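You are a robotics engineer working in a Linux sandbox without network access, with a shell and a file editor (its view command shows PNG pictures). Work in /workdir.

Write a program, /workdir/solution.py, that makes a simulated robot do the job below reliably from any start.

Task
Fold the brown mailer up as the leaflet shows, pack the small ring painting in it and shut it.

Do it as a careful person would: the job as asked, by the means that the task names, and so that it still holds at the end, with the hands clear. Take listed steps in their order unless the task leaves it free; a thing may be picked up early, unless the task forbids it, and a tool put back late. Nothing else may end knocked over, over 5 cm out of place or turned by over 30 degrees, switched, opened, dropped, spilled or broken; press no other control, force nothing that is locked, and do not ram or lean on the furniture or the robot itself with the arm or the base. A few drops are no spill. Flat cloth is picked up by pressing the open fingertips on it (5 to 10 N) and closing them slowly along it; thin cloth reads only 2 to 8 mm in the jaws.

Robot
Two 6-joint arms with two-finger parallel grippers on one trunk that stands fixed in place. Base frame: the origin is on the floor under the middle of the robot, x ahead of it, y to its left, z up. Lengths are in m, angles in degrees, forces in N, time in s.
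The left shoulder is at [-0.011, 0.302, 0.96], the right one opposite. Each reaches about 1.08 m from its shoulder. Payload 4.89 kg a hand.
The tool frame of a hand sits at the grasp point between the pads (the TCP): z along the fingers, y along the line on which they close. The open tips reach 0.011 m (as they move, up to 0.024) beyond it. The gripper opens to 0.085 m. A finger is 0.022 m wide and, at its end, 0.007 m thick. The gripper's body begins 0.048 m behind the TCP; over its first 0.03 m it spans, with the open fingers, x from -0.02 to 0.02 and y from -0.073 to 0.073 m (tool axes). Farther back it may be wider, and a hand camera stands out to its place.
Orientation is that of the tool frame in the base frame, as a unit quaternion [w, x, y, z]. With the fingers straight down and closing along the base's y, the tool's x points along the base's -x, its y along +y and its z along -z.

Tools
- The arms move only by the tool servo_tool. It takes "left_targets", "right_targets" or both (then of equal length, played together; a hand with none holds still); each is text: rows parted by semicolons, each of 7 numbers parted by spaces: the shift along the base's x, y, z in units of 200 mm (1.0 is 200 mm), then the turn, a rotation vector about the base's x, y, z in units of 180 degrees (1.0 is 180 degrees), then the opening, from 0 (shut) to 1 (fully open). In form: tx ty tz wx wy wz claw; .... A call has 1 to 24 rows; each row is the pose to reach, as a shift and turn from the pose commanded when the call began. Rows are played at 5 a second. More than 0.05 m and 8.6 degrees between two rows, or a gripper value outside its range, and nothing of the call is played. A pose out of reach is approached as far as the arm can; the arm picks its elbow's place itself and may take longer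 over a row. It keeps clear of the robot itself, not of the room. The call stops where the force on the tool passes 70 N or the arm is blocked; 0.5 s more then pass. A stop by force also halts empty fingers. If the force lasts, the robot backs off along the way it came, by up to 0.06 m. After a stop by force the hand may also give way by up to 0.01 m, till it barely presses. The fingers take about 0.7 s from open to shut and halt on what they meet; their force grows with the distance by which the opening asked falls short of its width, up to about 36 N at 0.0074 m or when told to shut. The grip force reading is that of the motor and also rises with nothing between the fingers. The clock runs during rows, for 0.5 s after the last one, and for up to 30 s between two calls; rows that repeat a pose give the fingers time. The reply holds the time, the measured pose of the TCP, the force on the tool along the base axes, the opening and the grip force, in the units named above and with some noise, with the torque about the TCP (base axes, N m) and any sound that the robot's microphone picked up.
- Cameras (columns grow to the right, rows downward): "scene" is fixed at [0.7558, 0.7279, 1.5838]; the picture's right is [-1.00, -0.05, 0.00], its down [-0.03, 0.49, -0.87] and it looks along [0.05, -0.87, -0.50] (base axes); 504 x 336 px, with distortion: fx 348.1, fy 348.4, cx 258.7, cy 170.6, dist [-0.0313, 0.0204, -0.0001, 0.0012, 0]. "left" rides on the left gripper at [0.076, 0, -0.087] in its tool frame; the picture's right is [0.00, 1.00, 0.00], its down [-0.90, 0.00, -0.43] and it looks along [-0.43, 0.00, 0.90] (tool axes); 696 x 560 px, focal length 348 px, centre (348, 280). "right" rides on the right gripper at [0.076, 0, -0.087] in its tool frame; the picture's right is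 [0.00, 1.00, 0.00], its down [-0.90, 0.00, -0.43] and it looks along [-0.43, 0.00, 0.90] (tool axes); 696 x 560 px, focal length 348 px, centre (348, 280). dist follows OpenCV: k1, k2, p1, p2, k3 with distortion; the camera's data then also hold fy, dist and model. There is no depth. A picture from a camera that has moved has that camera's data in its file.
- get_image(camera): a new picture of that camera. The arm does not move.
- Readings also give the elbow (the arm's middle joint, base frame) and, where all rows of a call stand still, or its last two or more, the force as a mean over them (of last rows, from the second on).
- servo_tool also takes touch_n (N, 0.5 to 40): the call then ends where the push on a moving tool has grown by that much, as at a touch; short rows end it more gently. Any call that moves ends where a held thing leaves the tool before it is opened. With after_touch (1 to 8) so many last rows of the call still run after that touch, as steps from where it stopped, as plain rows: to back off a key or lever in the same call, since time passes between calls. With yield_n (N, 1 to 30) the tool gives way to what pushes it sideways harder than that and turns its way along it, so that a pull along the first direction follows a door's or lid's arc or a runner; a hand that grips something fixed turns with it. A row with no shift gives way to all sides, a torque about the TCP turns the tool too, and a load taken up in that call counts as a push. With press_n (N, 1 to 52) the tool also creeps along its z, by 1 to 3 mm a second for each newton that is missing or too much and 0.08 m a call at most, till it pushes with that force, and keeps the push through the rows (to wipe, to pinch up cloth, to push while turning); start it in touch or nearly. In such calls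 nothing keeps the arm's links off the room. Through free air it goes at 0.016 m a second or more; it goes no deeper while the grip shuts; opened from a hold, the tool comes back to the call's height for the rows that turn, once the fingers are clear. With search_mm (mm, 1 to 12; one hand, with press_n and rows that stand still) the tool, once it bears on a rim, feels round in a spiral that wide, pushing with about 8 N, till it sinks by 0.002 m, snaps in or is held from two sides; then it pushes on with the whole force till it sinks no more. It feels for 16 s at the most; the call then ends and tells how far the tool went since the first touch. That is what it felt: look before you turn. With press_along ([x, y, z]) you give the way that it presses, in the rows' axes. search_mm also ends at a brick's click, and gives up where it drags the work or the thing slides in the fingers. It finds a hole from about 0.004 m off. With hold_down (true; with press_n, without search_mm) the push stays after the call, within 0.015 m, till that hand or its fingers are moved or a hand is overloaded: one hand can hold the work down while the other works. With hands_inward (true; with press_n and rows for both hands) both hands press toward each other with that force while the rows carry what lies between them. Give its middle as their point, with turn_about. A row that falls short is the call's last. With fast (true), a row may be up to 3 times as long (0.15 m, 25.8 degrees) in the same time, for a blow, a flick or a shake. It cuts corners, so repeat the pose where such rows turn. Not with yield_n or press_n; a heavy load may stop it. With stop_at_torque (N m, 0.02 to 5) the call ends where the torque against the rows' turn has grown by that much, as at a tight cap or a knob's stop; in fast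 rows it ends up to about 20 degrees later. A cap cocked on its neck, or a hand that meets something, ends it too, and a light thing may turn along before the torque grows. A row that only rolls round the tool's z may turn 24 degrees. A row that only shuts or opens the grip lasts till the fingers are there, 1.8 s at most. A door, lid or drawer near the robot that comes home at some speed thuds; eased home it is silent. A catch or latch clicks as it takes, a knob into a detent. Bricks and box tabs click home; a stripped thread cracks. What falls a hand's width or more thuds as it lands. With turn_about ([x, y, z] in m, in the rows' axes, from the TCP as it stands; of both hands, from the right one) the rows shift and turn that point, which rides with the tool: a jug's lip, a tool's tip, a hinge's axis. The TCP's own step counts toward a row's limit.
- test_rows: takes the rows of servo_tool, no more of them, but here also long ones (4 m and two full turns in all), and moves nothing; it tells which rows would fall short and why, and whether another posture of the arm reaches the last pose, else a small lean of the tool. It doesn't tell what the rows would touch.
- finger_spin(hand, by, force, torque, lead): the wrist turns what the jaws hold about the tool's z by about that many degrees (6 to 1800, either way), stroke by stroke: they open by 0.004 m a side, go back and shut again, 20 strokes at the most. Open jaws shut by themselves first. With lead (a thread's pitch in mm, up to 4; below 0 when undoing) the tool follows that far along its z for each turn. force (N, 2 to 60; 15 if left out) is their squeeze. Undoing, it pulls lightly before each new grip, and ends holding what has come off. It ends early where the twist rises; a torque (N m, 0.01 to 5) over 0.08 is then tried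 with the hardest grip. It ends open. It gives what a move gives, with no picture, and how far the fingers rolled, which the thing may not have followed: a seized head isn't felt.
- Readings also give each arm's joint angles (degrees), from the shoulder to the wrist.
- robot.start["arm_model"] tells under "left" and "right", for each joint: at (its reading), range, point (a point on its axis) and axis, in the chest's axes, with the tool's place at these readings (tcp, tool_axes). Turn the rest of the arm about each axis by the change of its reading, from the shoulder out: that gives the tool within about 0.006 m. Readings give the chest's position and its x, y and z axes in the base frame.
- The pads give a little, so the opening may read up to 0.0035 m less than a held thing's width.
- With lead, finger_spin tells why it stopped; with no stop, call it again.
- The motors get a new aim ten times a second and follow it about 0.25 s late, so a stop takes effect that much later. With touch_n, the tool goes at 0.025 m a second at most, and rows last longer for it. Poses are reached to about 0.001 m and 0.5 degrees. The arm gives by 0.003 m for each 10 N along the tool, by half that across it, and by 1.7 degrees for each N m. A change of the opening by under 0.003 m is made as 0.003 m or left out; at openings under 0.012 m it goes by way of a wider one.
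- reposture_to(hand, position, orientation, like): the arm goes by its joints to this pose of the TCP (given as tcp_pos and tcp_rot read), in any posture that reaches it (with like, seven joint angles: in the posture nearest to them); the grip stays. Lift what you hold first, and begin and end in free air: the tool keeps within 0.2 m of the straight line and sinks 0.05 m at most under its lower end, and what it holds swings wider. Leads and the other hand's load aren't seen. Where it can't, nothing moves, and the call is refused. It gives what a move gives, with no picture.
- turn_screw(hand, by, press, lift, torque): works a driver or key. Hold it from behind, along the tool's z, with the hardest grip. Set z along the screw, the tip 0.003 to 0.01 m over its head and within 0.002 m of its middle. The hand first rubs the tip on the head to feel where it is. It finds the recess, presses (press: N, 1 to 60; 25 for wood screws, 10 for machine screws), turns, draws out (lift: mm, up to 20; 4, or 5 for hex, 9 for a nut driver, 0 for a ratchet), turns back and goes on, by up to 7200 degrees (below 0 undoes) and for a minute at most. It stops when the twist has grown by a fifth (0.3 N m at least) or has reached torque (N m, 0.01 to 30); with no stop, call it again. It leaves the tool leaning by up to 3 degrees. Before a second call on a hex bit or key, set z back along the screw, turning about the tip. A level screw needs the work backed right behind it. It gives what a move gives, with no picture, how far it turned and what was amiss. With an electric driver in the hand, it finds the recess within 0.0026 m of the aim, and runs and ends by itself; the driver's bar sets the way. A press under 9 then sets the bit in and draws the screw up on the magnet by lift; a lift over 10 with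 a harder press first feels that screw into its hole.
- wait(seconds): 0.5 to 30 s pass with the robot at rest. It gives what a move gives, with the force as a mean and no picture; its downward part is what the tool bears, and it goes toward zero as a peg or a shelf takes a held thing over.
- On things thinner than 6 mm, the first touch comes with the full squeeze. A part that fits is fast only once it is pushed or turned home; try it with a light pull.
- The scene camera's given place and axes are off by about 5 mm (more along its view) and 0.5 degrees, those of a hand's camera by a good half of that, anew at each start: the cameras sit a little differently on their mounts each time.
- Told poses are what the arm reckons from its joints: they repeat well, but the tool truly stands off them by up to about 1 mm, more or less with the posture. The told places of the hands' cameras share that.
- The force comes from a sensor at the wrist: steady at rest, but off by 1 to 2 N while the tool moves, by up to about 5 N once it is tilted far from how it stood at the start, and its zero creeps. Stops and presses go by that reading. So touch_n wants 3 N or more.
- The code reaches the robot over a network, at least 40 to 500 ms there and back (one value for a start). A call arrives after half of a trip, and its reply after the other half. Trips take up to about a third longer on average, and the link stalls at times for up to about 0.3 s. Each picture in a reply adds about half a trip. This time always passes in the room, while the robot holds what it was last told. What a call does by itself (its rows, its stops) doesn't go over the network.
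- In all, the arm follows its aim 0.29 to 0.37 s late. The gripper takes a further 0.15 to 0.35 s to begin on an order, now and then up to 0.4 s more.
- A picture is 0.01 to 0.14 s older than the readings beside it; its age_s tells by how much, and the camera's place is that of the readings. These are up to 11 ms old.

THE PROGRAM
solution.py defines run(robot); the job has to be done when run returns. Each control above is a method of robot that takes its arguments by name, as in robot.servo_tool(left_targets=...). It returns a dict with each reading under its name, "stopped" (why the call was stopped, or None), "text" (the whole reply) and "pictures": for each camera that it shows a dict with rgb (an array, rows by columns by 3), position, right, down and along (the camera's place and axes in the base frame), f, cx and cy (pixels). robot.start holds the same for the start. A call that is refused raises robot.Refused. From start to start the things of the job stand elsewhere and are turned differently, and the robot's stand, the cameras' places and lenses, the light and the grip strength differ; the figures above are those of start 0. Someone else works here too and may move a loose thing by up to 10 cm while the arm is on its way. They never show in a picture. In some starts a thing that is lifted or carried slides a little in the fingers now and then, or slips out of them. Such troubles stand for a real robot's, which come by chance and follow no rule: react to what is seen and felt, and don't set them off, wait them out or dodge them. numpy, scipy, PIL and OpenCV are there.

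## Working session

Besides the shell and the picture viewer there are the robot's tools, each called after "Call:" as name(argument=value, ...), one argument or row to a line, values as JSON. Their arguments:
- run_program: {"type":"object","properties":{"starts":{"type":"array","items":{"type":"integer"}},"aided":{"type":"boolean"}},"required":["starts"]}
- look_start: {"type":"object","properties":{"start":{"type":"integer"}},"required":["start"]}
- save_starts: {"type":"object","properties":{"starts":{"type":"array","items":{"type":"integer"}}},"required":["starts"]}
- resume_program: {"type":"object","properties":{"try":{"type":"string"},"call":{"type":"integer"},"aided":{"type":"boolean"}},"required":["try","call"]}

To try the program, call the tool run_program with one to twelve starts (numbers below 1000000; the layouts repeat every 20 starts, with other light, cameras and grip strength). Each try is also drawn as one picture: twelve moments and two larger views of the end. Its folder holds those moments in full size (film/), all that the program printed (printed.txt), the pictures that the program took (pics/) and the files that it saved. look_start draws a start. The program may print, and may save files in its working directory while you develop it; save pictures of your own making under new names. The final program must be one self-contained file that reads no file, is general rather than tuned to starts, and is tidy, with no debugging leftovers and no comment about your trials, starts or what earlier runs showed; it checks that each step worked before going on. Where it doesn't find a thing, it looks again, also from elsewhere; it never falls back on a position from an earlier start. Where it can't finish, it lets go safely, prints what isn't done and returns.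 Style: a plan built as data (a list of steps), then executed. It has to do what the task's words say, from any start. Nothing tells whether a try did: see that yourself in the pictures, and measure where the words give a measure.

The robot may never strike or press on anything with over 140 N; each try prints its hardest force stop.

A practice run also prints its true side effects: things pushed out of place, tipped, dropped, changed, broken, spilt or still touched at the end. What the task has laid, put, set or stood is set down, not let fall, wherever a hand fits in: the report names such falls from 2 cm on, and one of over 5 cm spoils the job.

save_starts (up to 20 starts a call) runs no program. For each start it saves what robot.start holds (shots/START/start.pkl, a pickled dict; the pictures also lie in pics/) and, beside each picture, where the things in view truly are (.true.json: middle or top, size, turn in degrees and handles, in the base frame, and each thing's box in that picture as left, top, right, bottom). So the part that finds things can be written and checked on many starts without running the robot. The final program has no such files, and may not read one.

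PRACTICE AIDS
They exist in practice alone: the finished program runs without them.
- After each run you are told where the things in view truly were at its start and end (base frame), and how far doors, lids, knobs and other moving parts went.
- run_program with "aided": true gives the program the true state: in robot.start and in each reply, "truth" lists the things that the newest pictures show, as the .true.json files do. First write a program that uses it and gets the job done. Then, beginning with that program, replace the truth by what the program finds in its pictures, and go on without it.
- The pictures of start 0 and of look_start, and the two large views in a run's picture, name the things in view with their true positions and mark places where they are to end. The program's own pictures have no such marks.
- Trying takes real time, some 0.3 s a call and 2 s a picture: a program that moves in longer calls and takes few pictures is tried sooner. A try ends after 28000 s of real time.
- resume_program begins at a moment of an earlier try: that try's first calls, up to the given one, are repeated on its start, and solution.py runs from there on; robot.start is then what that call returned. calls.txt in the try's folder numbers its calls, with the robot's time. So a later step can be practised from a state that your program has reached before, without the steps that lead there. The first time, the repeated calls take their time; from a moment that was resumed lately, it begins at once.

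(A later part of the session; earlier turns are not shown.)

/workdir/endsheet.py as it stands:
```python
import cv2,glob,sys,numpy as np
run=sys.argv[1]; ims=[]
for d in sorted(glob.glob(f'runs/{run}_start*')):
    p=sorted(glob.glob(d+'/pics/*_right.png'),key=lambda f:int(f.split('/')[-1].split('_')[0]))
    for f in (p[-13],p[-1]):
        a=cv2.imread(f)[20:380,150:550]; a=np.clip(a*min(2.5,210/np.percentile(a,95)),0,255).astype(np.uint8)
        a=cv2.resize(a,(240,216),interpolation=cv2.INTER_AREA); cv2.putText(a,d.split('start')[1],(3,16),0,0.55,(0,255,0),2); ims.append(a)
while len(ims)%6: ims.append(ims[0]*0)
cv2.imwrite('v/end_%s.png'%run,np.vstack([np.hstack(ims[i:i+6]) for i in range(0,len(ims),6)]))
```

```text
start 606: the program ran to its end; ended at 751 s after 324 calls; force stops 0; side effects: none; picture: runs/138_start606/film.png
truly, at the start (base frame, m): brown mailer middle [0.777, -0.322, 0.913], turned -84.0 degrees; small ring painting middle [0.979, -0.019, 0.967], turned 51.0 degrees; brown mailer inside top [0.781, -0.322, 0.914], turned -84.0 degrees; brown mailer front wall middle [0.69, -0.332, 0.913], turned to -0.0 degrees (shut 90.0, open 0.0); brown mailer right front ear middle [0.704, -0.449, 0.913], turned to -0.0 degrees (shut 90.0, open 0.0); brown mailer left front ear middle [0.678, -0.216, 0.913], turned to -0.0 degrees (shut 90.0, open 0.0); grey wiping cloth middle [0.518, -0.657, 0.912], its own corners [[0.312, -0.673, 0.912], [0.526, -0.857, 0.912], [0.714, -0.644, 0.912], [0.5, -0.461, 0.912]], 100% lying open; brown mailer right outer wall middle [0.791, -0.442, 0.913], turned to -0.0 degrees (shut 90.0, open 0.0); brown mailer left outer wall middle [0.764, -0.203, 0.913], turned to -0.0 degrees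 (shut 90.0, open 0.0); brown mailer right wall top middle [0.794, -0.471, 0.913], turned to -0.0 degrees (shut 90.0, open 0.0); brown mailer left wall top middle [0.76, -0.174, 0.913], turned to -0.0 degrees (shut 90.0, open 0.0); brown mailer right inner wall middle [0.797, -0.501, 0.913], turned to 0.0 degrees (shut 90.0, open 0.0); brown mailer left inner wall middle [0.757, -0.144, 0.913], turned to 0.0 degrees (shut 90.0, open 0.0)
truly, at the end (base frame, m): brown mailer middle [0.619, -0.291, 0.912], turned -74.0 degrees; small ring painting middle [0.631, -0.288, 0.922], turned 105.0 degrees; brown mailer inside top [0.623, -0.29, 0.914], turned -74.0 degrees; brown mailer left wall top middle [0.594, -0.204, 0.965], turned to 93.4 degrees (shut 90.0, open 0.0); brown mailer left front ear middle [0.561, -0.214, 0.938], turned to 89.5 degrees (shut 90.0, open 0.0); brown mailer left outer wall middle [0.593, -0.201, 0.939], turned to 89.5 degrees (shut 90.0, open 0.0); brown mailer left lid wing middle [0.596, -0.212, 0.944], turned to 88.8 degrees (shut 90.0, open 0.0); brown mailer left inner wall middle [0.595, -0.208, 0.939], turned to 85.8 degrees (shut 90.0, open 0.0); brown mailer front wall middle [0.559, -0.308, 0.939], turned to 89.1 degrees (shut 90.0, open 0.0); brown mailer tuck flap middle [0.562, -0.307, 0.938], turned to 88.7 degrees (shut 90.0, open 0.0); brown mailer lid middle [0.619, -0.291, 0.963], turned to 90.8 degrees (shut 90.0, open 0.0); brown mailer back wall middle [0.677, -0.274, 0.939], turned to 91.4 degrees (shut 90.0, open 0.0); brown mailer right wall top middle [0.644, -0.378, 0.965], turned to 92.4 degrees (shut 90.0, open 0.0); brown mailer right inner wall middle [0.643, -0.374, 0.939], turned to 86.8 degrees (shut 90.0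, open 0.0); brown mailer right outer wall middle [0.645, -0.381, 0.939], turned to 89.5 degrees (shut 90.0, open 0.0); side cupboard drawer middle [0.706, -0.407, 0.753], slid to 0.0 (shut 0.0, open 0.4)
truly, parts that move: brown mailer front wall turns from 90 (shut) to 0 (open) degrees: -0 at the start, -0.2 to 141 on the way, 89.1 at the end; brown mailer right front ear turns from 90 (shut) to 0 (open) degrees: -0 at the start, -6.9 to 139.7 on the way, 89.5 at the end; brown mailer left front ear turns from 90 (shut) to 0 (open) degrees: -0 at the start, -9.9 to 141.6 on the way, 89.5 at the end; brown mailer right outer wall turns from 90 (shut) to 0 (open) degrees: -0 at the start, -3.1 to 90.5 on the way, 89.5 at the end; brown mailer left outer wall turns from 90 (shut) to 0 (open) degrees: -0 at the start, -2.1 to 90.5 on the way, 89.5 at the end; brown mailer right wall top turns from 90 (shut) to 0 (open) degrees: -0 at the start, -1.1 to 99.5 on the way, 92.4 at the end; brown mailer left wall top turns from 90 (shut) to 0 (open) degrees: -0 at the start, -0 to 99.6 on the way, 93.4 at the end; brown mailer right inner wall turns from 90 (shut) to 0 (open) degrees: 0 at the start, -0.7 to 109.3 on the way, 86.8 at the end
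The mailer is folded, packed and shut.

start 607: the program ran to its end; ended at 859 s after 321 calls; force stops 0; side effects: none; picture: runs/138_start607/film.png
truly, at the start (base frame, m): brown mailer middle [0.779, -0.314, 0.913], turned -138.0 degrees; small ring painting middle [0.918, -0.03, 0.967], turned 159.0 degrees; brown mailer inside top [0.782, -0.317, 0.914], turned -138.0 degrees; brown mailer right front ear middle [0.634, -0.327, 0.913], turned to -0.0 degrees (shut 90.0, open 0.0); brown mailer right inner wall middle [0.645, -0.433, 0.913], turned to 0.0 degrees (shut 90.0, open 0.0); brown mailer right wall top middle [0.667, -0.413, 0.913], turned to -0.0 degrees (shut 90.0, open 0.0); brown mailer right outer wall middle [0.689, -0.394, 0.913], turned to -0.0 degrees (shut 90.0, open 0.0); brown mailer front wall middle [0.72, -0.248, 0.913], turned to -0.0 degrees (shut 90.0, open 0.0); brown mailer right back ear middle [0.749, -0.456, 0.913], turned to -0.0 degrees (shut 90.0, open 0.0)
truly, at the end (base frame, m): brown mailer left wall top middle [0.605, -0.2, 0.965], turned to 92.0 degrees (shut 90.0, open 0.0); brown mailer left outer wall middle [0.605, -0.197, 0.939], turned to 89.5 degrees (shut 90.0, open 0.0); brown mailer left lid wing middle [0.607, -0.208, 0.944], turned to 88.8 degrees (shut 90.0, open 0.0); brown mailer left inner wall middle [0.607, -0.204, 0.939], turned to 87.2 degrees (shut 90.0, open 0.0); brown mailer front wall middle [0.571, -0.304, 0.939], turned to 89.2 degrees (shut 90.0, open 0.0); brown mailer lid middle [0.631, -0.287, 0.963], turned to 90.9 degrees (shut 90.0, open 0.0); brown mailer back wall middle [0.689, -0.27, 0.939], turned to 91.2 degrees (shut 90.0, open 0.0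); brown mailer right wall top middle [0.656, -0.374, 0.965], turned to 92.0 degrees (shut 90.0, open 0.0); brown mailer right inner wall middle [0.654, -0.37, 0.939], turned to 87.2 degrees (shut 90.0, open 0.0); brown mailer right outer wall middle [0.656, -0.377, 0.939], turned to 89.5 degrees (shut 90.0, open 0.0); picture holder middle [0.918, -0.029, 0.928], turned 158.0 degrees
truly, parts that move: brown mailer right front ear turns from 90 (shut) to 0 (open) degrees: -0 at the start, -9.8 to 142.7 on the way, 89.5 at the end; brown mailer right inner wall turns from 90 (shut) to 0 (open) degrees: 0 at the start, -0.6 to 108.7 on the way, 87.2 at the end; brown mailer right wall top turns from 90 (shut) to 0 (open) degrees: -0 at the start, -0.9 to 99.6 on the way, 92 at the end; brown mailer right outer wall turns from 90 (shut) to 0 (open) degrees: -0 at the start, -4 to 90.5 on the way, 89.5 at the end; brown mailer front wall turns from 90 (shut) to 0 (open) degrees: -0 at the start, -0.2 to 142 on the way, 89.2 at the end; brown mailer right back ear turns from 90 (shut) to 0 (open) degrees: -0 at the start, -6.7 to 138.7 on the way, 89.6 at the end; brown mailer back wall turns from 90 (shut) to 0 (open) degrees: -0.1 at the start, -0.3 to 141 on the way, 91.2 at the end; brown mailer right lid wing turns from 90 (shut) to 0 (open) degrees: 0 at the start, 0 to 143.3 on the way, 88.8 at the end
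The mailer is folded, packed and shut.

start 608: the program ran to its end; ended at 737 s after 316 calls; force stops 0; side effects: none; picture: runs/138_start608/film.png
truly, at the start (base frame, m): brown mailer middle [0.823, -0.197, 0.913], turned 117.0 degrees; small ring painting middle [1.005, -0.012, 0.967], turned -161.0 degrees; brown mailer inside top [0.819, -0.199, 0.914], turned 117.0 degrees; brown mailer tuck flap middle [0.593, -0.312, 0.912], turned to 0.0 degrees (shut 90.0, open 0.0); brown mailer lid middle [0.667, -0.275, 0.913], turned to 0.0 degrees (shut 90.0, open 0.0); brown mailer left lid wing middle [0.711, -0.367, 0.913], turned to 0.0 degrees (shut 90.0, open 0.0); brown mailer right lid wing middle [0.62, -0.186, 0.913], turned to 0.0 degrees (shut 90.0, open 0.0); brown mailer back wall middle [0.744, -0.237, 0.913], turned to -0.1 degrees (shut 90.0, open 0.0); grey wiping cloth middle [0.518, -0.657, 0.912], its own corners [[0.312, -0.673, 0.912], [0.526, -0.857, 0.912], [0.714, -0.644, 0.912], [0.5, -0.461, 0.912]], 100% lying open; brown mailer right inner wall middle [0.743, -0.037, 0.913], turned to 0.0 degrees (shut 90.0, open 0.0); brown mailer left back ear middle [0.798, -0.341, 0.913], turned to -0.0 degrees (shut 90.0, open 0.0); brown mailer right back ear middle [0.693, -0.131, 0.913], turned to -0.0 degrees (shut 90.0, open 0.0); brown mailer right wall top middle [0.756, -0.063, 0.913], turned to -0.0 degrees (shut 90.0, open 0.0)
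truly, at the end (base frame, m): brown mailer middle [0.619, -0.287, 0.912], turned -72.0 degrees; small ring painting middle [0.63, -0.284, 0.922], turned -74.0 degrees; brown mailer inside top [0.623, -0.286, 0.914], turned -72.0 degrees; brown mailer left wall top middle [0.592, -0.201, 0.965], turned to 93.7 degrees (shut 90.0, open 0.0); brown mailer left outer wall middle [0.591, -0.198, 0.939], turned to 89.5 degrees (shut 90.0, open 0.0); brown mailer left lid wing middle [0.593, -0.209, 0.944], turned to 88.8 degrees (shut 90.0, open 0.0); brown mailer left inner wall middle [0.593, -0.205, 0.939], turned to 85.5 degrees (shut 90.0, open 0.0); brown mailer left back ear middle [0.624, -0.191, 0.937], turned to 89.5 degrees (shut 90.0, open 0.0); brown mailer front wall middle [0.56, -0.306, 0.939], turned to 89.1 degrees (shut 90.0, open 0.0); brown mailer tuck flap middle [0.563, -0.305, 0.938], turned to 88.7 degrees (shut 90.0, open 0.0); brown mailer lid middle [0.619, -0.287, 0.963], turned to 90.9 degrees (shut 90.0, open 0.0); brown mailer back wall middle [0.677, -0.268, 0.939], turned to 91.3 degrees (shut 90.0, open 0.0); brown mailer right lid wing middle [0.643, -0.366, 0.944], turned to 88.8 degrees (shut 90.0, open 0.0); brown mailer right wall top middle [0.647, -0.373, 0.965], turned to 91.7 degrees (shut 90.0, open 0.0); brown mailer right front ear middle [0.613, -0.383, 0.938], turned to 89.5 degrees (shut 90.0, open 0.0); brown mailer right inner wall middle [0.645, -0.369, 0.939], turned to 87.5 degrees (shut 90.0, open 0.0)
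truly, parts that move: brown mailer tuck flap turns from 90 (shut) to 0 (open) degrees: 0 at the start, -0.3 to 120.7 on the way, 88.7 at the end; brown mailer lid turns from 90 (shut) to 0 (open) degrees: 0 at the start, -11.3 to 90.9 on the way, 90.9 at the end; brown mailer left lid wing turns from 90 (shut) to 0 (open) degrees: 0 at the start, 0 to 142.4 on the way, 88.8 at the end; brown mailer right lid wing turns from 90 (shut) to 0 (open) degrees: 0 at the start, 0 to 143.8 on the way, 88.8 at the end; brown mailer back wall turns from 90 (shut) to 0 (open) degrees: -0.1 at the start, -0.1 to 141.4 on the way, 91.3 at the end; brown mailer right inner wall turns from 90 (shut) to 0 (open) degrees: 0 at the start, -0.6 to 109.5 on the way, 87.5 at the end; brown mailer left back ear turns from 90 (shut) to 0 (open) degrees: -0 at the start, -11.4 to 138.1 on the way, 89.5 at the end; brown mailer right back ear turns from 90 (shut) to 0 (open) degrees: -0 at the start, -8 to 140.2 on the way, 89.6 at the end
The mailer is folded, packed and shut.
```

```bash
cd /workdir && python3 endsheet.py 138 && cat src/[1-9]*.py | cmp - solution.py && cmp solution.py runs/138_start600/solution.py && echo same
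```

```text
same
```

View /workdir/v/end_138.png

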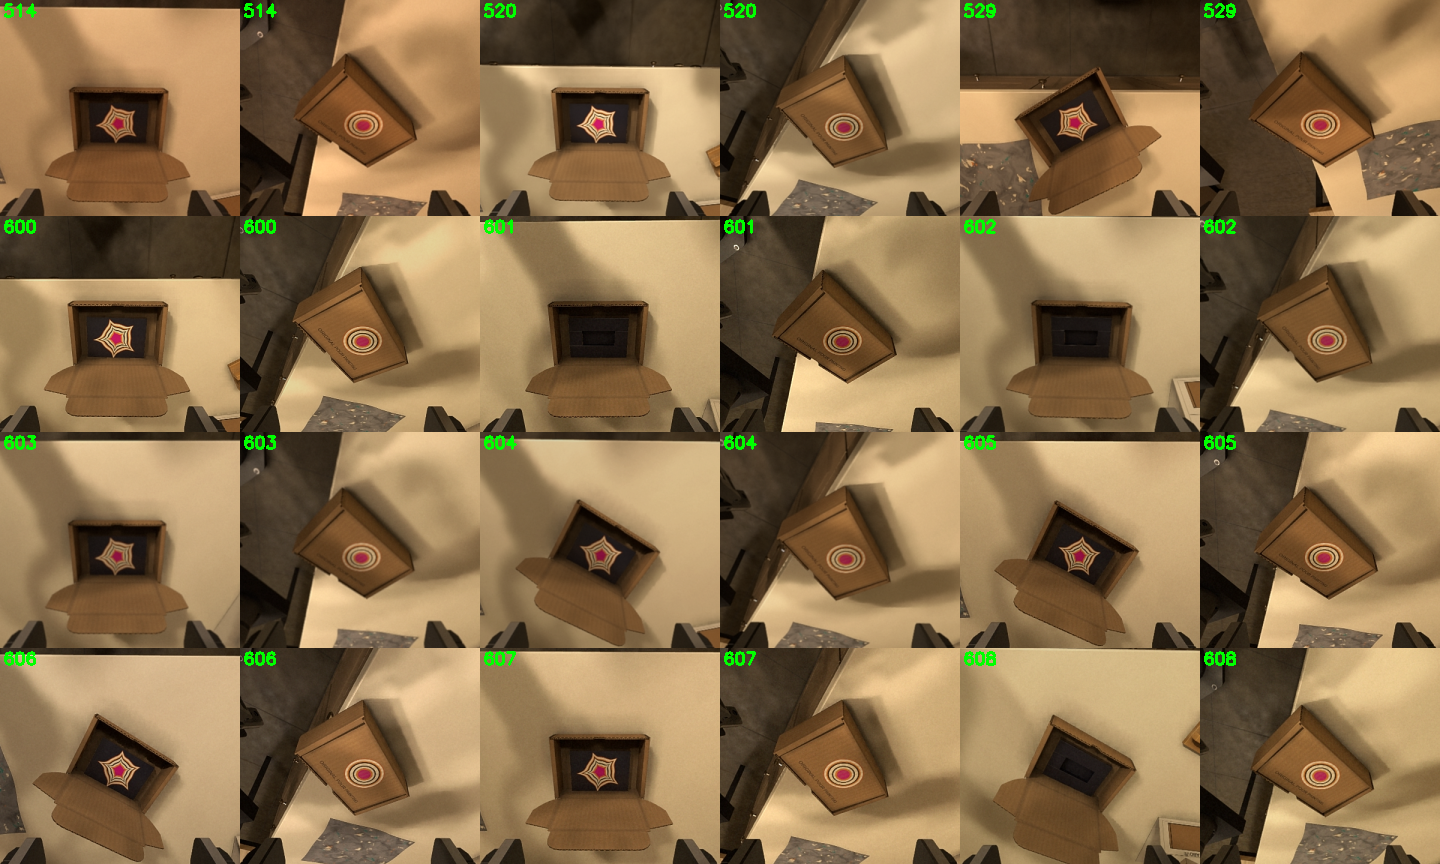

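Call:
run_program(
  starts=[609,610,611,612,613,614,615,616,617,618,619,629],
)

```text
start 609: the program ran to its end; ended at 755 s after 336 calls; force stops 0; side effects: none; picture: runs/139_start609/film.png
truly, at the start (base frame, m): brown mailer middle [0.745, -0.001, 0.913], turned -56.0 degrees; small ring painting middle [0.812, 0.344, 0.967], turned -177.0 degrees; brown mailer inside top [0.748, 0.001, 0.914], turned -56.0 degrees; brown mailer left front ear middle [0.608, 0.048, 0.913], turned to -0.0 degrees (shut 90.0, open 0.0); brown mailer front wall middle [0.672, -0.05, 0.913], turned to -0.0 degrees (shut 90.0, open 0.0); brown mailer left inner wall middle [0.646, 0.148, 0.913], turned to 0.0 degrees (shut 90.0, open 0.0); brown mailer left wall top middle [0.662, 0.123, 0.913], turned to -0.0 degrees (shut 90.0, open 0.0); brown mailer left outer wall middle [0.678, 0.098, 0.913], turned to -0.0 degrees (shut 90.0, open 0.0); brown mailer right front ear middle [0.738, -0.147, 0.913], turned to -0.0 degrees (shut 90.0, open 0.0); brown mailer left back ear middle [0.752, 0.144, 0.913], turned to -0.0 degrees (shut 90.0, open 0.0)
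truly, at the end (base frame, m): brown mailer middle [0.617, -0.205, 0.912], turned -59.0 degrees; small ring painting middle [0.627, -0.199, 0.922], turned 120.0 degrees; brown mailer left wall top middle [0.571, -0.127, 0.965], turned to 93.1 degrees (shut 90.0, open 0.0); brown mailer left front ear middle [0.541, -0.145, 0.938], turned to 89.5 degrees (shut 90.0, open 0.0); brown mailer left outer wall middle [0.569, -0.124, 0.939], turned to 89.5 degrees (shut 90.0, open 0.0); brown mailer left lid wing middle [0.574, -0.134, 0.944], turned to 88.8 degrees (shut 90.0, open 0.0); brown mailer left inner wall middle [0.573, -0.131, 0.939], turned to 86.1 degrees (shut 90.0, open 0.0); brown mailer left back ear middle [0.6, -0.11, 0.937], turned to 89.5 degrees (shut 90.0, open 0.0); brown mailer lid middle [0.617, -0.205, 0.963], turned to 90.8 degrees (shut 90.0, open 0.0); brown mailer front wall middle [0.564, -0.236, 0.939], turned to 89.1 degrees (shut 90.0, open 0.0); brown mailer tuck flap middle [0.566, -0.235, 0.938], turned to 88.7 degrees (shut 90.0, open 0.0); brown mailer back wall middle [0.669, -0.174, 0.939], turned to 91.4 degrees (shut 90.0, open 0.0); brown mailer right lid wing middle [0.658, -0.276, 0.944], turned to 88.8 degrees (shut 90.0, open 0.0); brown mailer right wall top middle [0.663, -0.283, 0.965], turned to 91.9 degrees (shut 90.0, open 0.0); brown mailer right front ear middle [0.633, -0.3, 0.938], turned to 89.5 degrees (shut 90.0, open 0.0); brown mailer right inner wall middle [0.661, -0.279, 0.939], turned to 87.3 degrees (shut 90.0, open 0.0)
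truly, parts that move: brown mailer left front ear turns from 90 (shut) to 0 (open) degrees: -0 at the start, -10.1 to 141.3 on the way, 89.5 at the end; brown mailer front wall turns from 90 (shut) to 0 (open) degrees: -0 at the start, -0.2 to 141.1 on the way, 89.1 at the end; brown mailer left inner wall turns from 90 (shut) to 0 (open) degrees: 0 at the start, 0 to 107.8 on the way, 86.1 at the end; brown mailer left wall top turns from 90 (shut) to 0 (open) degrees: -0 at the start, -0 to 99.5 on the way, 93.1 at the end; brown mailer left outer wall turns from 90 (shut) to 0 (open) degrees: -0 at the start, -1.9 to 90.5 on the way, 89.5 at the end; brown mailer right front ear turns from 90 (shut) to 0 (open) degrees: -0 at the start, -9 to 140.3 on the way, 89.5 at the end; brown mailer left back ear turns from 90 (shut) to 0 (open) degrees: -0 at the start, -8.1 to 139.7 on the way, 89.5 at the end; brown mailer right outer wall turns from 90 (shut) to 0 (open) degrees: -0 at the start, -5.1 to 90.5 on the way, 89.5 at the end
The mailer is folded, packed and shut.

start 610: the program ran to its end; ended at 666 s after 304 calls; force stops 0; side effects: none; picture: runs/139_start610/film.png
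truly, at the start (base frame, m): brown mailer middle [0.827, -0.442, 0.913], turned 135.0 degrees; small ring painting middle [1.006, -0.042, 0.967], turned -121.0 degrees; brown mailer inside top [0.824, -0.445, 0.914], turned 135.0 degrees; brown mailer right lid wing middle [0.631, -0.496, 0.913], turned to 0.0 degrees (shut 90.0, open 0.0); brown mailer right back ear middle [0.683, -0.421, 0.913], turned to -0.0 degrees (shut 90.0, open 0.0); brown mailer tuck flap middle [0.646, -0.625, 0.912], turned to 0.0 degrees (shut 90.0, open 0.0); brown mailer lid middle [0.704, -0.566, 0.913], turned to 0.0 degrees (shut 90.0, open 0.0); grey wiping cloth middle [0.483, -0.763, 0.912], its own corners [[0.277, -0.78, 0.912], [0.491, -0.963, 0.912], [0.679, -0.75, 0.912], [0.465, -0.567, 0.912]], 100% lying open; brown mailer right inner wall middle [0.7, -0.316, 0.913], turned to 0.0 degrees (shut 90.0, open 0.0); brown mailer right wall top middle [0.721, -0.337, 0.913], turned to -0.0 degrees (shut 90.0, open 0.0); brown mailer back wall middle [0.765, -0.505, 0.913], turned to -0.1 degrees (shut 90.0, open 0.0); brown mailer right outer wall middle [0.742, -0.358, 0.913], turned to -0.0 degrees (shut 90.0, open 0.0)
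truly, at the end (base frame, m): small ring painting middle [0.623, -0.359, 0.922], turned -61.0 degrees; brown mailer left wall top middle [0.568, -0.286, 0.965], turned to 93.6 degrees (shut 90.0, open 0.0); brown mailer left outer wall middle [0.566, -0.283, 0.939], turned to 89.5 degrees (shut 90.0, open 0.0); brown mailer left lid wing middle [0.571, -0.293, 0.944], turned to 88.8 degrees (shut 90.0, open 0.0); brown mailer left inner wall middle [0.57, -0.289, 0.939], turned to 85.6 degrees (shut 90.0, open 0.0); brown mailer front wall middle [0.559, -0.395, 0.939], turned to 89.1 degrees (shut 90.0, open 0.0); brown mailer lid middle [0.613, -0.364, 0.963], turned to 90.8 degrees (shut 90.0, open 0.0); brown mailer back wall middle [0.666, -0.333, 0.939], turned to 91.4 degrees (shut 90.0, open 0.0); brown mailer right wall top middle [0.658, -0.442, 0.965], turned to 91.1 degrees (shut 90.0, open 0.0); brown mailer right inner wall middle [0.656, -0.439, 0.939], turned to 88.1 degrees (shut 90.0, open 0.0); brown mailer right outer wall middle [0.66, -0.445, 0.939], turned to 89.5 degrees (shut 90.0, open 0.0); side cupboard drawer middle [0.67, -0.513, 0.753], slid to 0.0 (shut 0.0, open 0.4)
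truly, parts that move: brown mailer right lid wing turns from 90 (shut) to 0 (open) degrees: 0 at the start, 0 to 144.2 on the way, 88.8 at the end; brown mailer right back ear turns from 90 (shut) to 0 (open) degrees: -0 at the start, -6.6 to 140.8 on the way, 89.6 at the end; brown mailer tuck flap turns from 90 (shut) to 0 (open) degrees: 0 at the start, -0.6 to 124.3 on the way, 88.7 at the end; brown mailer lid turns from 90 (shut) to 0 (open) degrees: 0 at the start, -11.7 to 90.8 on the way, 90.8 at the end; brown mailer right inner wall turns from 90 (shut) to 0 (open) degrees: 0 at the start, -0.6 to 108.7 on the way, 88.1 at the end; brown mailer right wall top turns from 90 (shut) to 0 (open) degrees: -0 at the start, -1 to 99.4 on the way, 91.1 at the end; brown mailer back wall turns from 90 (shut) to 0 (open) degrees: -0.1 at the start, -0.1 to 140.8 on the way, 91.4 at the end; brown mailer right outer wall turns from 90 (shut) to 0 (open) degrees: -0 at the start, -3.9 to 90.3 on the way, 89.5 at the end
The mailer is folded, packed and shut.

start 611: the program ran to its end; ended at 796 s after 318 calls; force stops 0; side effects: none; picture: runs/139_start611/film.png
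truly, at the start (base frame, m): brown mailer middle [0.726, -0.322, 0.913], turned 157.0 degrees; small ring painting middle [1.012, -0.063, 0.967], turned -55.0 degrees; brown mailer inside top [0.724, -0.325, 0.914], turned 157.0 degrees; brown mailer right back ear middle [0.584, -0.356, 0.913], turned to -0.0 degrees (shut 90.0, open 0.0); brown mailer right inner wall middle [0.561, -0.251, 0.913], turned to 0.0 degrees (shut 90.0, open 0.0); brown mailer right lid wing middle [0.563, -0.444, 0.913], turned to 0.0 degrees (shut 90.0, open 0.0); brown mailer right wall top middle [0.588, -0.263, 0.913], turned to -0.0 degrees (shut 90.0, open 0.0); brown mailer right outer wall middle [0.615, -0.275, 0.913], turned to -0.0 degrees (shut 90.0, open 0.0); brown mailer lid middle [0.657, -0.482, 0.913], turned to 0.0 degrees (shut 90.0, open 0.0); brown mailer back wall middle [0.691, -0.403, 0.913], turned to -0.1 degrees (shut 90.0, open 0.0); brown mailer right front ear middle [0.652, -0.196, 0.913], turned to -0.0 degrees (shut 90.0, open 0.0); brown mailer tuck flap middle [0.625, -0.558, 0.912], turned to 0.0 degrees (shut 90.0, open 0.0)
truly, at the end (base frame, m): brown mailer middle [0.618, -0.29, 0.912], turned -73.0 degrees; small ring painting middle [0.628, -0.287, 0.922], turned 106.0 degrees; brown mailer inside top [0.622, -0.289, 0.914], turned -73.0 degrees; brown mailer left wall top middle [0.592, -0.204, 0.965], turned to 93.3 degrees (shut 90.0, open 0.0); brown mailer left outer wall middle [0.591, -0.201, 0.939], turned to 89.5 degrees (shut 90.0, open 0.0); brown mailer left lid wing middle [0.593, -0.212, 0.944], turned to 88.8 degrees (shut 90.0, open 0.0); brown mailer left inner wall middle [0.593, -0.208, 0.939], turned to 85.9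 degrees (shut 90.0, open 0.0); brown mailer front wall middle [0.559, -0.308, 0.939], turned to 89.1 degrees (shut 90.0, open 0.0); brown mailer lid middle [0.618, -0.29, 0.963], turned to 90.8 degrees (shut 90.0, open 0.0); brown mailer back wall middle [0.676, -0.273, 0.939], turned to 91.4 degrees (shut 90.0, open 0.0); brown mailer right wall top middle [0.644, -0.377, 0.965], turned to 90.9 degrees (shut 90.0, open 0.0); brown mailer right front ear middle [0.611, -0.387, 0.938], turned to 89.5 degrees (shut 90.0, open 0.0); brown mailer right inner wall middle [0.643, -0.373, 0.939], turned to 88.4 degrees (shut 90.0, open 0.0); brown mailer right outer wall middle [0.645, -0.38, 0.939], turned to 89.5 degrees (shut 90.0, open 0.0); picture holder middle [1.012, -0.063, 0.928], turned -55.0 degrees
truly, parts that move: brown mailer right back ear turns from 90 (shut) to 0 (open) degrees: -0 at the start, -8.5 to 139 on the way, 89.6 at the end; brown mailer right inner wall turns from 90 (shut) to 0 (open) degrees: 0 at the start, -0.4 to 109.3 on the way, 88.4 at the end; brown mailer right lid wing turns from 90 (shut) to 0 (open) degrees: 0 at the start, 0 to 143.5 on the way, 88.8 at the end; brown mailer right wall top turns from 90 (shut) to 0 (open) degrees: -0 at the start, -0.7 to 99.5 on the way, 90.9 at the end; brown mailer right outer wall turns from 90 (shut) to 0 (open) degrees: -0 at the start, -2.8 to 90.5 on the way, 89.5 at the end; brown mailer lid turns from 90 (shut) to 0 (open) degrees: 0 at the start, -10.6 to 90.8 on the way, 90.8 at the end; brown mailer back wall turns from 90 (shut) to 0 (open) degrees: -0.1 at the start, -0.1 to 141.5 on the way, 91.4 at the end; brown mailer right front ear turns from 90 (shut) to 0 (open) degrees: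 -0 at the start, -8.4 to 142.1 on the way, 89.5 at the end
The mailer is folded, packed and shut.

start 612: the program ran to its end; ended at 741 s after 322 calls; force stops 0; side effects: none; picture: runs/139_start612/film.png
truly, at the start (base frame, m): brown mailer middle [0.741, -0.333, 0.913], turned -137.0 degrees; small ring painting middle [0.89, -0.107, 0.967], turned 119.0 degrees; brown mailer inside top [0.744, -0.336, 0.914], turned -137.0 degrees; brown mailer right inner wall middle [0.61, -0.455, 0.913], turned to 0.0 degrees (shut 90.0, open 0.0); brown mailer right wall top middle [0.632, -0.435, 0.913], turned to -0.0 degrees (shut 90.0, open 0.0); brown mailer right outer wall middle [0.654, -0.415, 0.913], turned to -0.0 degrees (shut 90.0, open 0.0); brown mailer right back ear middle [0.715, -0.476, 0.913], turned to -0.0 degrees (shut 90.0, open 0.0); brown mailer right front ear middle [0.597, -0.349, 0.913], turned to -0.0 degrees (shut 90.0, open 0.0); brown mailer right lid wing middle [0.788, -0.531, 0.913], turned to 0.0 degrees (shut 90.0, open 0.0); grey wiping cloth middle [0.448, -0.728, 0.912], its own corners [[0.241, -0.744, 0.912], [0.455, -0.927, 0.912], [0.643, -0.715, 0.912], [0.43, -0.532, 0.912]], 100% lying open; brown mailer back wall middle [0.802, -0.397, 0.913], turned to -0.1 degrees (shut 90.0, open 0.0); brown mailer front wall middle [0.682, -0.269, 0.913], turned to -0.0 degrees (shut 90.0, open 0.0); brown mailer lid middle [0.86, -0.461, 0.913], turned to 0.0 degrees (shut 90.0, open 0.0); side cupboard drawer middle [0.635, -0.478, 0.753], slid to 0.0 (shut 0.0, open 0.4); brown mailer tuck flap middle [0.917, -0.521, 0.912], turned to 0.0 degrees (shut 90.0, open 0.0)
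truly, at the end (base frame, m): brown mailer middle [0.546, -0.359, 0.912], turned -74.0 degrees; small ring painting middle [0.559, -0.355, 0.922], turned 106.0 degrees; brown mailer inside top [0.55, -0.358, 0.914], turned -74.0 degrees; brown mailer left wall top middle [0.521, -0.272, 0.965], turned to 94.4 degrees (shut 90.0, open 0.0); brown mailer left front ear middle [0.488, -0.282, 0.938], turned to 89.5 degrees (shut 90.0, open 0.0); brown mailer left outer wall middle [0.52, -0.269, 0.939], turned to 89.5 degrees (shut 90.0, open 0.0); brown mailer left lid wing middle [0.523, -0.28, 0.944], turned to 88.8 degrees (shut 90.0, open 0.0); brown mailer left inner wall middle [0.522, -0.276, 0.939], turned to 84.8 degrees (shut 90.0, open 0.0); brown mailer left back ear middle [0.554, -0.263, 0.937], turned to 89.5 degrees (shut 90.0, open 0.0); brown mailer lid middle [0.547, -0.359, 0.963], turned to 90.8 degrees (shut 90.0, open 0.0); brown mailer front wall middle [0.487, -0.376, 0.939], turned to 89.2 degrees (shut 90.0, open 0.0); brown mailer back wall middle [0.605, -0.342, 0.939], turned to 91.3 degrees (shut 90.0, open 0.0); brown mailer right lid wing middle [0.569, -0.438, 0.944], turned to 88.8 degrees (shut 90.0, open 0.0); brown mailer right wall top middle [0.572, -0.445, 0.965], turned to 92.6 degrees (shut 90.0, open 0.0); brown mailer right front ear middle [0.538, -0.455, 0.938], turned to 89.5 degrees (shut 90.0, open 0.0); brown mailer right inner wall middle [0.571, -0.442, 0.939], turned to 86.7 degrees (shut 90.0, open 0.0)
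truly, parts that move: brown mailer right inner wall turns from 90 (shut) to 0 (open) degrees: 0 at the start, -0.9 to 109.1 on the way, 86.7 at the end; brown mailer right wall top turns from 90 (shut) to 0 (open) degrees: -0 at the start, -1.2 to 99.6 on the way, 92.6 at the end; brown mailer right outer wall turns from 90 (shut) to 0 (open) degrees: -0 at the start, -4.2 to 90.5 on the way, 89.5 at the end; brown mailer right back ear turns from 90 (shut) to 0 (open) degrees: -0 at the start, -6.8 to 141.6 on the way, 89.6 at the end; brown mailer right front ear turns from 90 (shut) to 0 (open) degrees: -0 at the start, -7.3 to 141.4 on the way, 89.5 at the end; brown mailer right lid wing turns from 90 (shut) to 0 (open) degrees: 0 at the start, 0 to 139.7 on the way, 88.8 at the end; brown mailer back wall turns from 90 (shut) to 0 (open) degrees: -0.1 at the start, -0.2 to 140.9 on the way, 91.3 at the end; brown mailer front wall turns from 90 (shut) to 0 (open) degrees: -0 at the start, -0.2 to 140.9 on the way, 89.2 at the end
The mailer is folded, packed and shut.

start 613: the program ran to its end; ended at 756 s after 317 calls; force stops 0; side effects: none; picture: runs/139_start613/film.png
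truly, at the start (base frame, m): brown mailer middle [0.849, -0.273, 0.913], turned 97.0 degrees; small ring painting middle [1.049, -0.051, 0.967], turned 98.0 degrees; brown mailer inside top [0.845, -0.273, 0.914], turned 97.0 degrees; brown mailer tuck flap middle [0.594, -0.306, 0.912], turned to 0.0 degrees (shut 90.0, open 0.0); brown mailer left lid wing middle [0.687, -0.396, 0.913], turned to 0.0 degrees (shut 90.0, open 0.0); brown mailer lid middle [0.676, -0.296, 0.913], turned to 0.0 degrees (shut 90.0, open 0.0); grey wiping cloth middle [0.518, -0.657, 0.912], its own corners [[0.312, -0.673, 0.912], [0.526, -0.857, 0.912], [0.714, -0.644, 0.912], [0.5, -0.461, 0.912]], 100% lying open; brown mailer left back ear middle [0.778, -0.4, 0.913], turned to -0.0 degrees (shut 90.0, open 0.0); brown mailer right lid wing middle [0.661, -0.195, 0.913], turned to 0.0 degrees (shut 90.0, open 0.0); brown mailer back wall middle [0.761, -0.284, 0.913], turned to -0.1 degrees (shut 90.0, open 0.0); brown mailer right back ear middle [0.748, -0.168, 0.913], turned to -0.0 degrees (shut 90.0, open 0.0); brown mailer left outer wall middle [0.864, -0.392, 0.913], turned to -0.0 degrees (shut 90.0, open 0.0); brown mailer left wall top middle [0.868, -0.421, 0.913], turned to -0.0 degrees (shut 90.0, open 0.0); brown mailer left inner wall middle [0.872, -0.451, 0.913], turned to 0.0 degrees (shut 90.0, open 0.0)
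truly, at the end (base frame, m): brown mailer middle [0.632, -0.277, 0.912], turned -73.0 degrees; small ring painting middle [0.641, -0.274, 0.922], turned -73.0 degrees; brown mailer inside top [0.636, -0.276, 0.914], turned -73.0 degrees; brown mailer left wall top middle [0.605, -0.191, 0.965], turned to 93.4 degrees (shut 90.0, open 0.0); brown mailer left outer wall middle [0.604, -0.188, 0.939], turned to 89.5 degrees (shut 90.0, open 0.0); brown mailer left lid wing middle [0.607, -0.199, 0.944], turned to 88.8 degrees (shut 90.0, open 0.0); brown mailer left inner wall middle [0.607, -0.195, 0.939], turned to 85.8 degrees (shut 90.0, open 0.0); brown mailer left back ear middle [0.638, -0.181, 0.937], turned to 89.5 degrees (shut 90.0, open 0.0); brown mailer front wall middle [0.573, -0.296, 0.939], turned to 89.2 degrees (shut 90.0, open 0.0); brown mailer tuck flap middle [0.576, -0.295, 0.938], turned to 88.6 degrees (shut 90.0, open 0.0); brown mailer lid middle [0.633, -0.277, 0.963], turned to 90.9 degrees (shut 90.0, open 0.0); brown mailer back wall middle [0.69, -0.259, 0.939], turned to 91.3 degrees (shut 90.0, open 0.0); brown mailer right lid wing middle [0.656, -0.356, 0.944], turned to 88.8 degrees (shut 90.0, open 0.0); brown mailer right wall top middle [0.659, -0.363, 0.965], turned to 92.9 degrees (shut 90.0, open 0.0); brown mailer right front ear middle [0.626, -0.374, 0.938], turned to 89.5 degrees (shut 90.0, open 0.0); brown mailer right inner wall middle [0.658, -0.36, 0.939], turned to 86.3 degrees (shut 90.0, open 0.0)
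truly, parts that move: brown mailer tuck flap turns from 90 (shut) to 0 (open) degrees: 0 at the start, -0.8 to 119 on the way, 88.6 at the end; brown mailer left lid wing turns from 90 (shut) to 0 (open) degrees: 0 at the start, 0 to 144 on the way, 88.8 at the end; brown mailer lid turns from 90 (shut) to 0 (open) degrees: 0 at the start, -10.9 to 90.9 on the way, 90.9 at the end; brown mailer left back ear turns from 90 (shut) to 0 (open) degrees: -0 at the start, -10.5 to 139.3 on the way, 89.5 at the end; brown mailer right lid wing turns from 90 (shut) to 0 (open) degrees: 0 at the start, 0 to 140.3 on the way, 88.8 at the end; brown mailer back wall turns from 90 (shut) to 0 (open) degrees: -0.1 at the start, -0.1 to 141 on the way, 91.3 at the end; brown mailer right back ear turns from 90 (shut) to 0 (open) degrees: -0 at the start, -7.1 to 140.5 on the way, 89.5 at the end; brown mailer left outer wall turns from 90 (shut) to 0 (open) degrees: -0 at the start, -2.2 to 90.5 on the way, 89.5 at the end
The mailer is folded, packed and shut.

start 614: the program ran to its end; ended at 771 s after 320 calls; force stops 0; side effects: none; picture: runs/139_start614/film.png
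truly, at the start (base frame, m): brown mailer middle [0.695, -0.321, 0.912], turned -137.0 degrees; small ring painting middle [0.951, -0.121, 0.967], turned 147.0 degrees; brown mailer inside top [0.698, -0.323, 0.914], turned -137.0 degrees; brown mailer right front ear middle [0.551, -0.336, 0.912], turned to -0.0 degrees (shut 90.0, open 0.0); brown mailer right inner wall middle [0.563, -0.442, 0.912], turned to 0.0 degrees (shut 90.0, open 0.0); brown mailer right wall top middle [0.585, -0.422, 0.912], turned to 0.0 degrees (shut 90.0, open 0.0); brown mailer right outer wall middle [0.607, -0.402, 0.912], turned to 0.0 degrees (shut 90.0, open 0.0); brown mailer front wall middle [0.636, -0.256, 0.912], turned to 0.0 degrees (shut 90.0, open 0.0); brown mailer left front ear middle [0.723, -0.177, 0.912], turned to -0.0 degrees (shut 90.0, open 0.0); brown mailer right back ear middle [0.668, -0.464, 0.912], turned to 0.0 degrees (shut 90.0, open 0.0); brown mailer back wall middle [0.755, -0.386, 0.912], turned to -0.0 degrees (shut 90.0, open 0.0)
truly, at the end (base frame, m): brown mailer middle [0.583, -0.322, 0.912], turned -74.0 degrees; small ring painting middle [0.595, -0.319, 0.922], turned 105.0 degrees; brown mailer inside top [0.587, -0.321, 0.914], turned -74.0 degrees; brown mailer left wall top middle [0.558, -0.235, 0.965], turned to 93.1 degrees (shut 90.0, open 0.0); brown mailer left front ear middle [0.525, -0.245, 0.938], turned to 89.5 degrees (shut 90.0, open 0.0); brown mailer left outer wall middle [0.557, -0.232, 0.939], turned to 89.5 degrees (shut 90.0, open 0.0); brown mailer left lid wing middle [0.56, -0.243, 0.944], turned to 88.8 degrees (shut 90.0, open 0.0); brown mailer left inner wall middle [0.559, -0.239, 0.939], turned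 to 86.1 degrees (shut 90.0, open 0.0); brown mailer front wall middle [0.524, -0.339, 0.939], turned to 89.1 degrees (shut 90.0, open 0.0); brown mailer lid middle [0.584, -0.322, 0.963], turned to 90.8 degrees (shut 90.0, open 0.0); brown mailer back wall middle [0.642, -0.305, 0.939], turned to 91.4 degrees (shut 90.0, open 0.0); brown mailer right wall top middle [0.608, -0.409, 0.965], turned to 94.0 degrees (shut 90.0, open 0.0); brown mailer right front ear middle [0.575, -0.418, 0.938], turned to 89.5 degrees (shut 90.0, open 0.0); brown mailer right inner wall middle [0.607, -0.405, 0.939], turned to 85.2 degrees (shut 90.0, open 0.0); brown mailer right outer wall middle [0.609, -0.412, 0.939], turned to 89.5 degrees (shut 90.0, open 0.0); picture holder middle [0.951, -0.121, 0.928], turned 147.0 degrees
truly, parts that move: brown mailer right front ear turns from 90 (shut) to 0 (open) degrees: -0 at the start, -5.2 to 140 on the way, 89.5 at the end; brown mailer right inner wall turns from 90 (shut) to 0 (open) degrees: 0 at the start, -1.1 to 109.2 on the way, 85.2 at the end; brown mailer right wall top turns from 90 (shut) to 0 (open) degrees: 0 at the start, -1.4 to 99.6 on the way, 94 at the end; brown mailer right outer wall turns from 90 (shut) to 0 (open) degrees: 0 at the start, -4.2 to 90.5 on the way, 89.5 at the end; brown mailer front wall turns from 90 (shut) to 0 (open) degrees: 0 at the start, -0.3 to 140 on the way, 89.1 at the end; brown mailer left front ear turns from 90 (shut) to 0 (open) degrees: -0 at the start, -7.8 to 143.1 on the way, 89.5 at the end; brown mailer right back ear turns from 90 (shut) to 0 (open) degrees: 0 at the start, -6.4 to 142 on the way, 89.6 at the end; brown mailer back wall turns from 90 (shut) to 0 (open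) degrees: -0 at the start, -0.1 to 140.5 on the way, 91.4 at the end
The mailer is folded, packed and shut.

start 615: the program ran to its end; ended at 816 s after 318 calls; force stops 0; side effects: none; picture: runs/139_start615/film.png
truly, at the start (base frame, m): brown mailer middle [0.702, -0.347, 0.913], turned 145.0 degrees; small ring painting middle [0.953, -0.108, 0.967], turned 22.0 degrees; brown mailer inside top [0.699, -0.35, 0.914], turned 145.0 degrees; brown mailer right lid wing middle [0.517, -0.432, 0.913], turned to -0.0 degrees (shut 90.0, open 0.0); brown mailer right back ear middle [0.556, -0.35, 0.913], turned to -0.0 degrees (shut 90.0, open 0.0); brown mailer lid middle [0.601, -0.489, 0.913], turned to 0.0 degrees (shut 90.0, open 0.0); brown mailer back wall middle [0.651, -0.419, 0.913], turned to -0.1 degrees (shut 90.0, open 0.0); brown mailer right wall top middle [0.579, -0.26, 0.913], turned to -0.0 degrees (shut 90.0, open 0.0); brown mailer right outer wall middle [0.604, -0.277, 0.913], turned to -0.1 degrees (shut 90.0, open 0.0); brown mailer tuck flap middle [0.554, -0.557, 0.913], turned to 0.0 degrees (shut 90.0, open 0.0); brown mailer right inner wall middle [0.555, -0.243, 0.913], turned to 0.0 degrees (shut 90.0, open 0.0); brown mailer left lid wing middle [0.683, -0.549, 0.913], turned to -0.0 degrees (shut 90.0, open 0.0); brown mailer right front ear middle [0.656, -0.208, 0.913], turned to -0.0 degrees (shut 90.0, open 0.0); brown mailer left back ear middle [0.747, -0.485, 0.913], turned to -0.0 degrees (shut 90.0, open 0.0); brown mailer front wall middle [0.752, -0.275, 0.913], turned to -0.0 degrees (shut 90.0, open 0.0); brown mailer left outer wall middle [0.8, -0.416, 0.913], turned to -0.0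 degrees (shut 90.0, open 0.0)
truly, at the end (base frame, m): brown mailer left wall top middle [0.572, -0.222, 0.965], turned to 93.7 degrees (shut 90.0, open 0.0); brown mailer left outer wall middle [0.571, -0.219, 0.939], turned to 89.5 degrees (shut 90.0, open 0.0); brown mailer left lid wing middle [0.573, -0.23, 0.944], turned to 88.8 degrees (shut 90.0, open 0.0); brown mailer left inner wall middle [0.573, -0.226, 0.939], turned to 85.5 degrees (shut 90.0, open 0.0); brown mailer lid middle [0.598, -0.309, 0.963], turned to 90.8 degrees (shut 90.0, open 0.0); brown mailer front wall middle [0.538, -0.326, 0.939], turned to 89.1 degrees (shut 90.0, open 0.0); brown mailer back wall middle [0.656, -0.291, 0.939], turned to 91.3 degrees (shut 90.0, open 0.0); brown mailer right wall top middle [0.623, -0.395, 0.965], turned to 91.3 degrees (shut 90.0, open 0.0); brown mailer right inner wall middle [0.622, -0.391, 0.939], turned to 88.0 degrees (shut 90.0, open 0.0); brown mailer right outer wall middle [0.624, -0.398, 0.939], turned to 89.5 degrees (shut 90.0, open 0.0); picture holder middle [0.953, -0.109, 0.928], turned 25.0 degrees
truly, parts that move: brown mailer right lid wing turns from 90 (shut) to 0 (open) degrees: -0 at the start, -0 to 140.1 on the way, 88.8 at the end; brown mailer right back ear turns from 90 (shut) to 0 (open) degrees: -0 at the start, -9.1 to 140.4 on the way, 89.5 at the end; brown mailer lid turns from 90 (shut) to 0 (open) degrees: 0 at the start, -10.8 to 90.9 on the way, 90.8 at the end; brown mailer back wall turns from 90 (shut) to 0 (open) degrees: -0.1 at the start, -0.1 to 141.5 on the way, 91.3 at the end; brown mailer right wall top turns from 90 (shut) to 0 (open) degrees: -0 at the start, -1.2 to 99.5 on the way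, 91.3 at the end; brown mailer right outer wall turns from 90 (shut) to 0 (open) degrees: -0.1 at the start, -3.6 to 90.5 on the way, 89.5 at the end; brown mailer tuck flap turns from 90 (shut) to 0 (open) degrees: 0 at the start, -0.3 to 123 on the way, 88.7 at the end; brown mailer right inner wall turns from 90 (shut) to 0 (open) degrees: 0 at the start, -0.9 to 109 on the way, 88 at the end
The mailer is folded, packed and shut.

start 616: the program ran to its end; ended at 793 s after 325 calls; force stops 0; side effects: none; picture: runs/139_start616/film.png
truly, at the start (base frame, m): brown mailer middle [0.725, -0.369, 0.912], turned -135.0 degrees; small ring painting middle [0.969, -0.001, 0.967], turned 99.0 degrees; brown mailer inside top [0.728, -0.372, 0.914], turned -135.0 degrees; brown mailer right inner wall middle [0.598, -0.496, 0.912], turned to 0.0 degrees (shut 90.0, open 0.0); brown mailer right wall top middle [0.619, -0.475, 0.912], turned to 0.0 degrees (shut 90.0, open 0.0); brown mailer right outer wall middle [0.64, -0.454, 0.912], turned to 0.0 degrees (shut 90.0, open 0.0); brown mailer right front ear middle [0.581, -0.39, 0.912], turned to -0.0 degrees (shut 90.0, open 0.0); brown mailer right back ear middle [0.703, -0.513, 0.912], turned to 0.0 degrees (shut 90.0, open 0.0); brown mailer right lid wing middle [0.778, -0.566, 0.912], turned to 0.0 degrees (shut 90.0, open 0.0); brown mailer front wall middle [0.663, -0.307, 0.912], turned to 0.0 degrees (shut 90.0, open 0.0); brown mailer back wall middle [0.787, -0.432, 0.912], turned to -0.0 degrees (shut 90.0, open 0.0); grey wiping cloth middle [0.412, -0.763, 0.912], its own corners [[0.206, -0.78, 0.912], [0.42, -0.963, 0.912], [0.608, -0.75, 0.912], [0.394, -0.567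, 0.912]], 100% lying open; brown mailer lid middle [0.848, -0.493, 0.912], turned to -0.0 degrees (shut 90.0, open 0.0)
truly, at the end (base frame, m): small ring painting middle [0.627, -0.29, 0.922], turned -74.0 degrees; brown mailer left wall top middle [0.589, -0.206, 0.965], turned to 93.4 degrees (shut 90.0, open 0.0); brown mailer left outer wall middle [0.588, -0.203, 0.939], turned to 89.5 degrees (shut 90.0, open 0.0); brown mailer left lid wing middle [0.591, -0.214, 0.944], turned to 88.8 degrees (shut 90.0, open 0.0); brown mailer left inner wall middle [0.59, -0.21, 0.939], turned to 85.9 degrees (shut 90.0, open 0.0); brown mailer lid middle [0.617, -0.292, 0.963], turned to 90.8 degrees (shut 90.0, open 0.0); brown mailer front wall middle [0.557, -0.311, 0.939], turned to 89.1 degrees (shut 90.0, open 0.0); brown mailer back wall middle [0.675, -0.274, 0.939], turned to 91.4 degrees (shut 90.0, open 0.0); brown mailer right wall top middle [0.644, -0.378, 0.965], turned to 92.4 degrees (shut 90.0, open 0.0); brown mailer right inner wall middle [0.643, -0.375, 0.939], turned to 86.8 degrees (shut 90.0, open 0.0); brown mailer right outer wall middle [0.645, -0.382, 0.939], turned to 89.5 degrees (shut 90.0, open 0.0); picture holder middle [0.969, -0.001, 0.928], turned 99.0 degrees
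truly, parts that move: brown mailer right inner wall turns from 90 (shut) to 0 (open) degrees: 0 at the start, -0.9 to 109.3 on the way, 86.8 at the end; brown mailer right wall top turns from 90 (shut) to 0 (open) degrees: 0 at the start, -1.2 to 99.5 on the way, 92.4 at the end; brown mailer right outer wall turns from 90 (shut) to 0 (open) degrees: 0 at the start, -3.8 to 90.5 on the way, 89.5 at the end; brown mailer right front ear turns from 90 (shut) to 0 (open) degrees: -0 at the start, -6.8 to 140.3 on the way, 89.5 at the end; brown mailer right back ear turns from 90 (shut) to 0 (open) degrees: 0 at the start, -7.5 to 141.5 on the way, 89.6 at the end; brown mailer right lid wing turns from 90 (shut) to 0 (open) degrees: 0 at the start, 0 to 141.7 on the way, 88.8 at the end; brown mailer front wall turns from 90 (shut) to 0 (open) degrees: 0 at the start, -0.3 to 140.8 on the way, 89.1 at the end; brown mailer back wall turns from 90 (shut) to 0 (open) degrees: -0 at the start, -0.3 to 141 on the way, 91.4 at the end
The mailer is folded, packed and shut.

start 617: the program ran to its end; ended at 655 s after 300 calls; force stops 0; side effects: none; picture: runs/139_start617/film.png
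truly, at the start (base frame, m): brown mailer middle [0.75, -0.197, 0.913], turned -142.0 degrees; small ring painting middle [0.999, 0.021, 0.967], turned 37.0 degrees; brown mailer inside top [0.753, -0.2, 0.914], turned -142.0 degrees; brown mailer right inner wall middle [0.61, -0.308, 0.913], turned to 0.0 degrees (shut 90.0, open 0.0); brown mailer right front ear middle [0.605, -0.201, 0.913], turned to -0.0 degrees (shut 90.0, open 0.0); brown mailer right wall top middle [0.633, -0.29, 0.913], turned to -0.0 degrees (shut 90.0, open 0.0); brown mailer right outer wall middle [0.656, -0.271, 0.913], turned to -0.0 degrees (shut 90.0, open 0.0); brown mailer right back ear middle [0.712, -0.337, 0.913], turned to -0.0 degrees (shut 90.0, open 0.0); brown mailer front wall middle [0.696, -0.128, 0.913], turned to -0.0 degrees (shut 90.0, open 0.0)
truly, at the end (base frame, m): brown mailer middle [0.629, -0.28, 0.912], turned -74.0 degrees; small ring painting middle [0.64, -0.277, 0.922], turned 105.0 degrees; brown mailer inside top [0.633, -0.279, 0.914], turned -74.0 degrees; brown mailer left wall top middle [0.604, -0.193, 0.965], turned to 92.9 degrees (shut 90.0, open 0.0); brown mailer left front ear middle [0.571, -0.203, 0.938], turned to 89.5 degrees (shut 90.0, open 0.0); brown mailer left outer wall middle [0.603, -0.19, 0.939], turned to 89.5 degrees (shut 90.0, open 0.0); brown mailer left lid wing middle [0.606, -0.201, 0.944], turned to 88.8 degrees (shut 90.0, open 0.0); brown mailer left inner wall middle [0.605, -0.197, 0.939], turned to 86.3 degrees (shut 90.0, open 0.0); brown mailer front wall middle [0.569, -0.297, 0.939], turned to 89.1 degrees (shut 90.0, open 0.0); brown mailer lid middle [0.629, -0.28, 0.963], turned to 90.8 degrees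 (shut 90.0, open 0.0); brown mailer back wall middle [0.687, -0.263, 0.939], turned to 91.4 degrees (shut 90.0, open 0.0); brown mailer right lid wing middle [0.651, -0.359, 0.944], turned to 88.8 degrees (shut 90.0, open 0.0); brown mailer right wall top middle [0.654, -0.367, 0.965], turned to 93.5 degrees (shut 90.0, open 0.0); brown mailer right front ear middle [0.62, -0.376, 0.938], turned to 89.5 degrees (shut 90.0, open 0.0); brown mailer right inner wall middle [0.653, -0.363, 0.939], turned to 85.8 degrees (shut 90.0, open 0.0); brown mailer right outer wall middle [0.655, -0.37, 0.939], turned to 89.5 degrees (shut 90.0, open 0.0)
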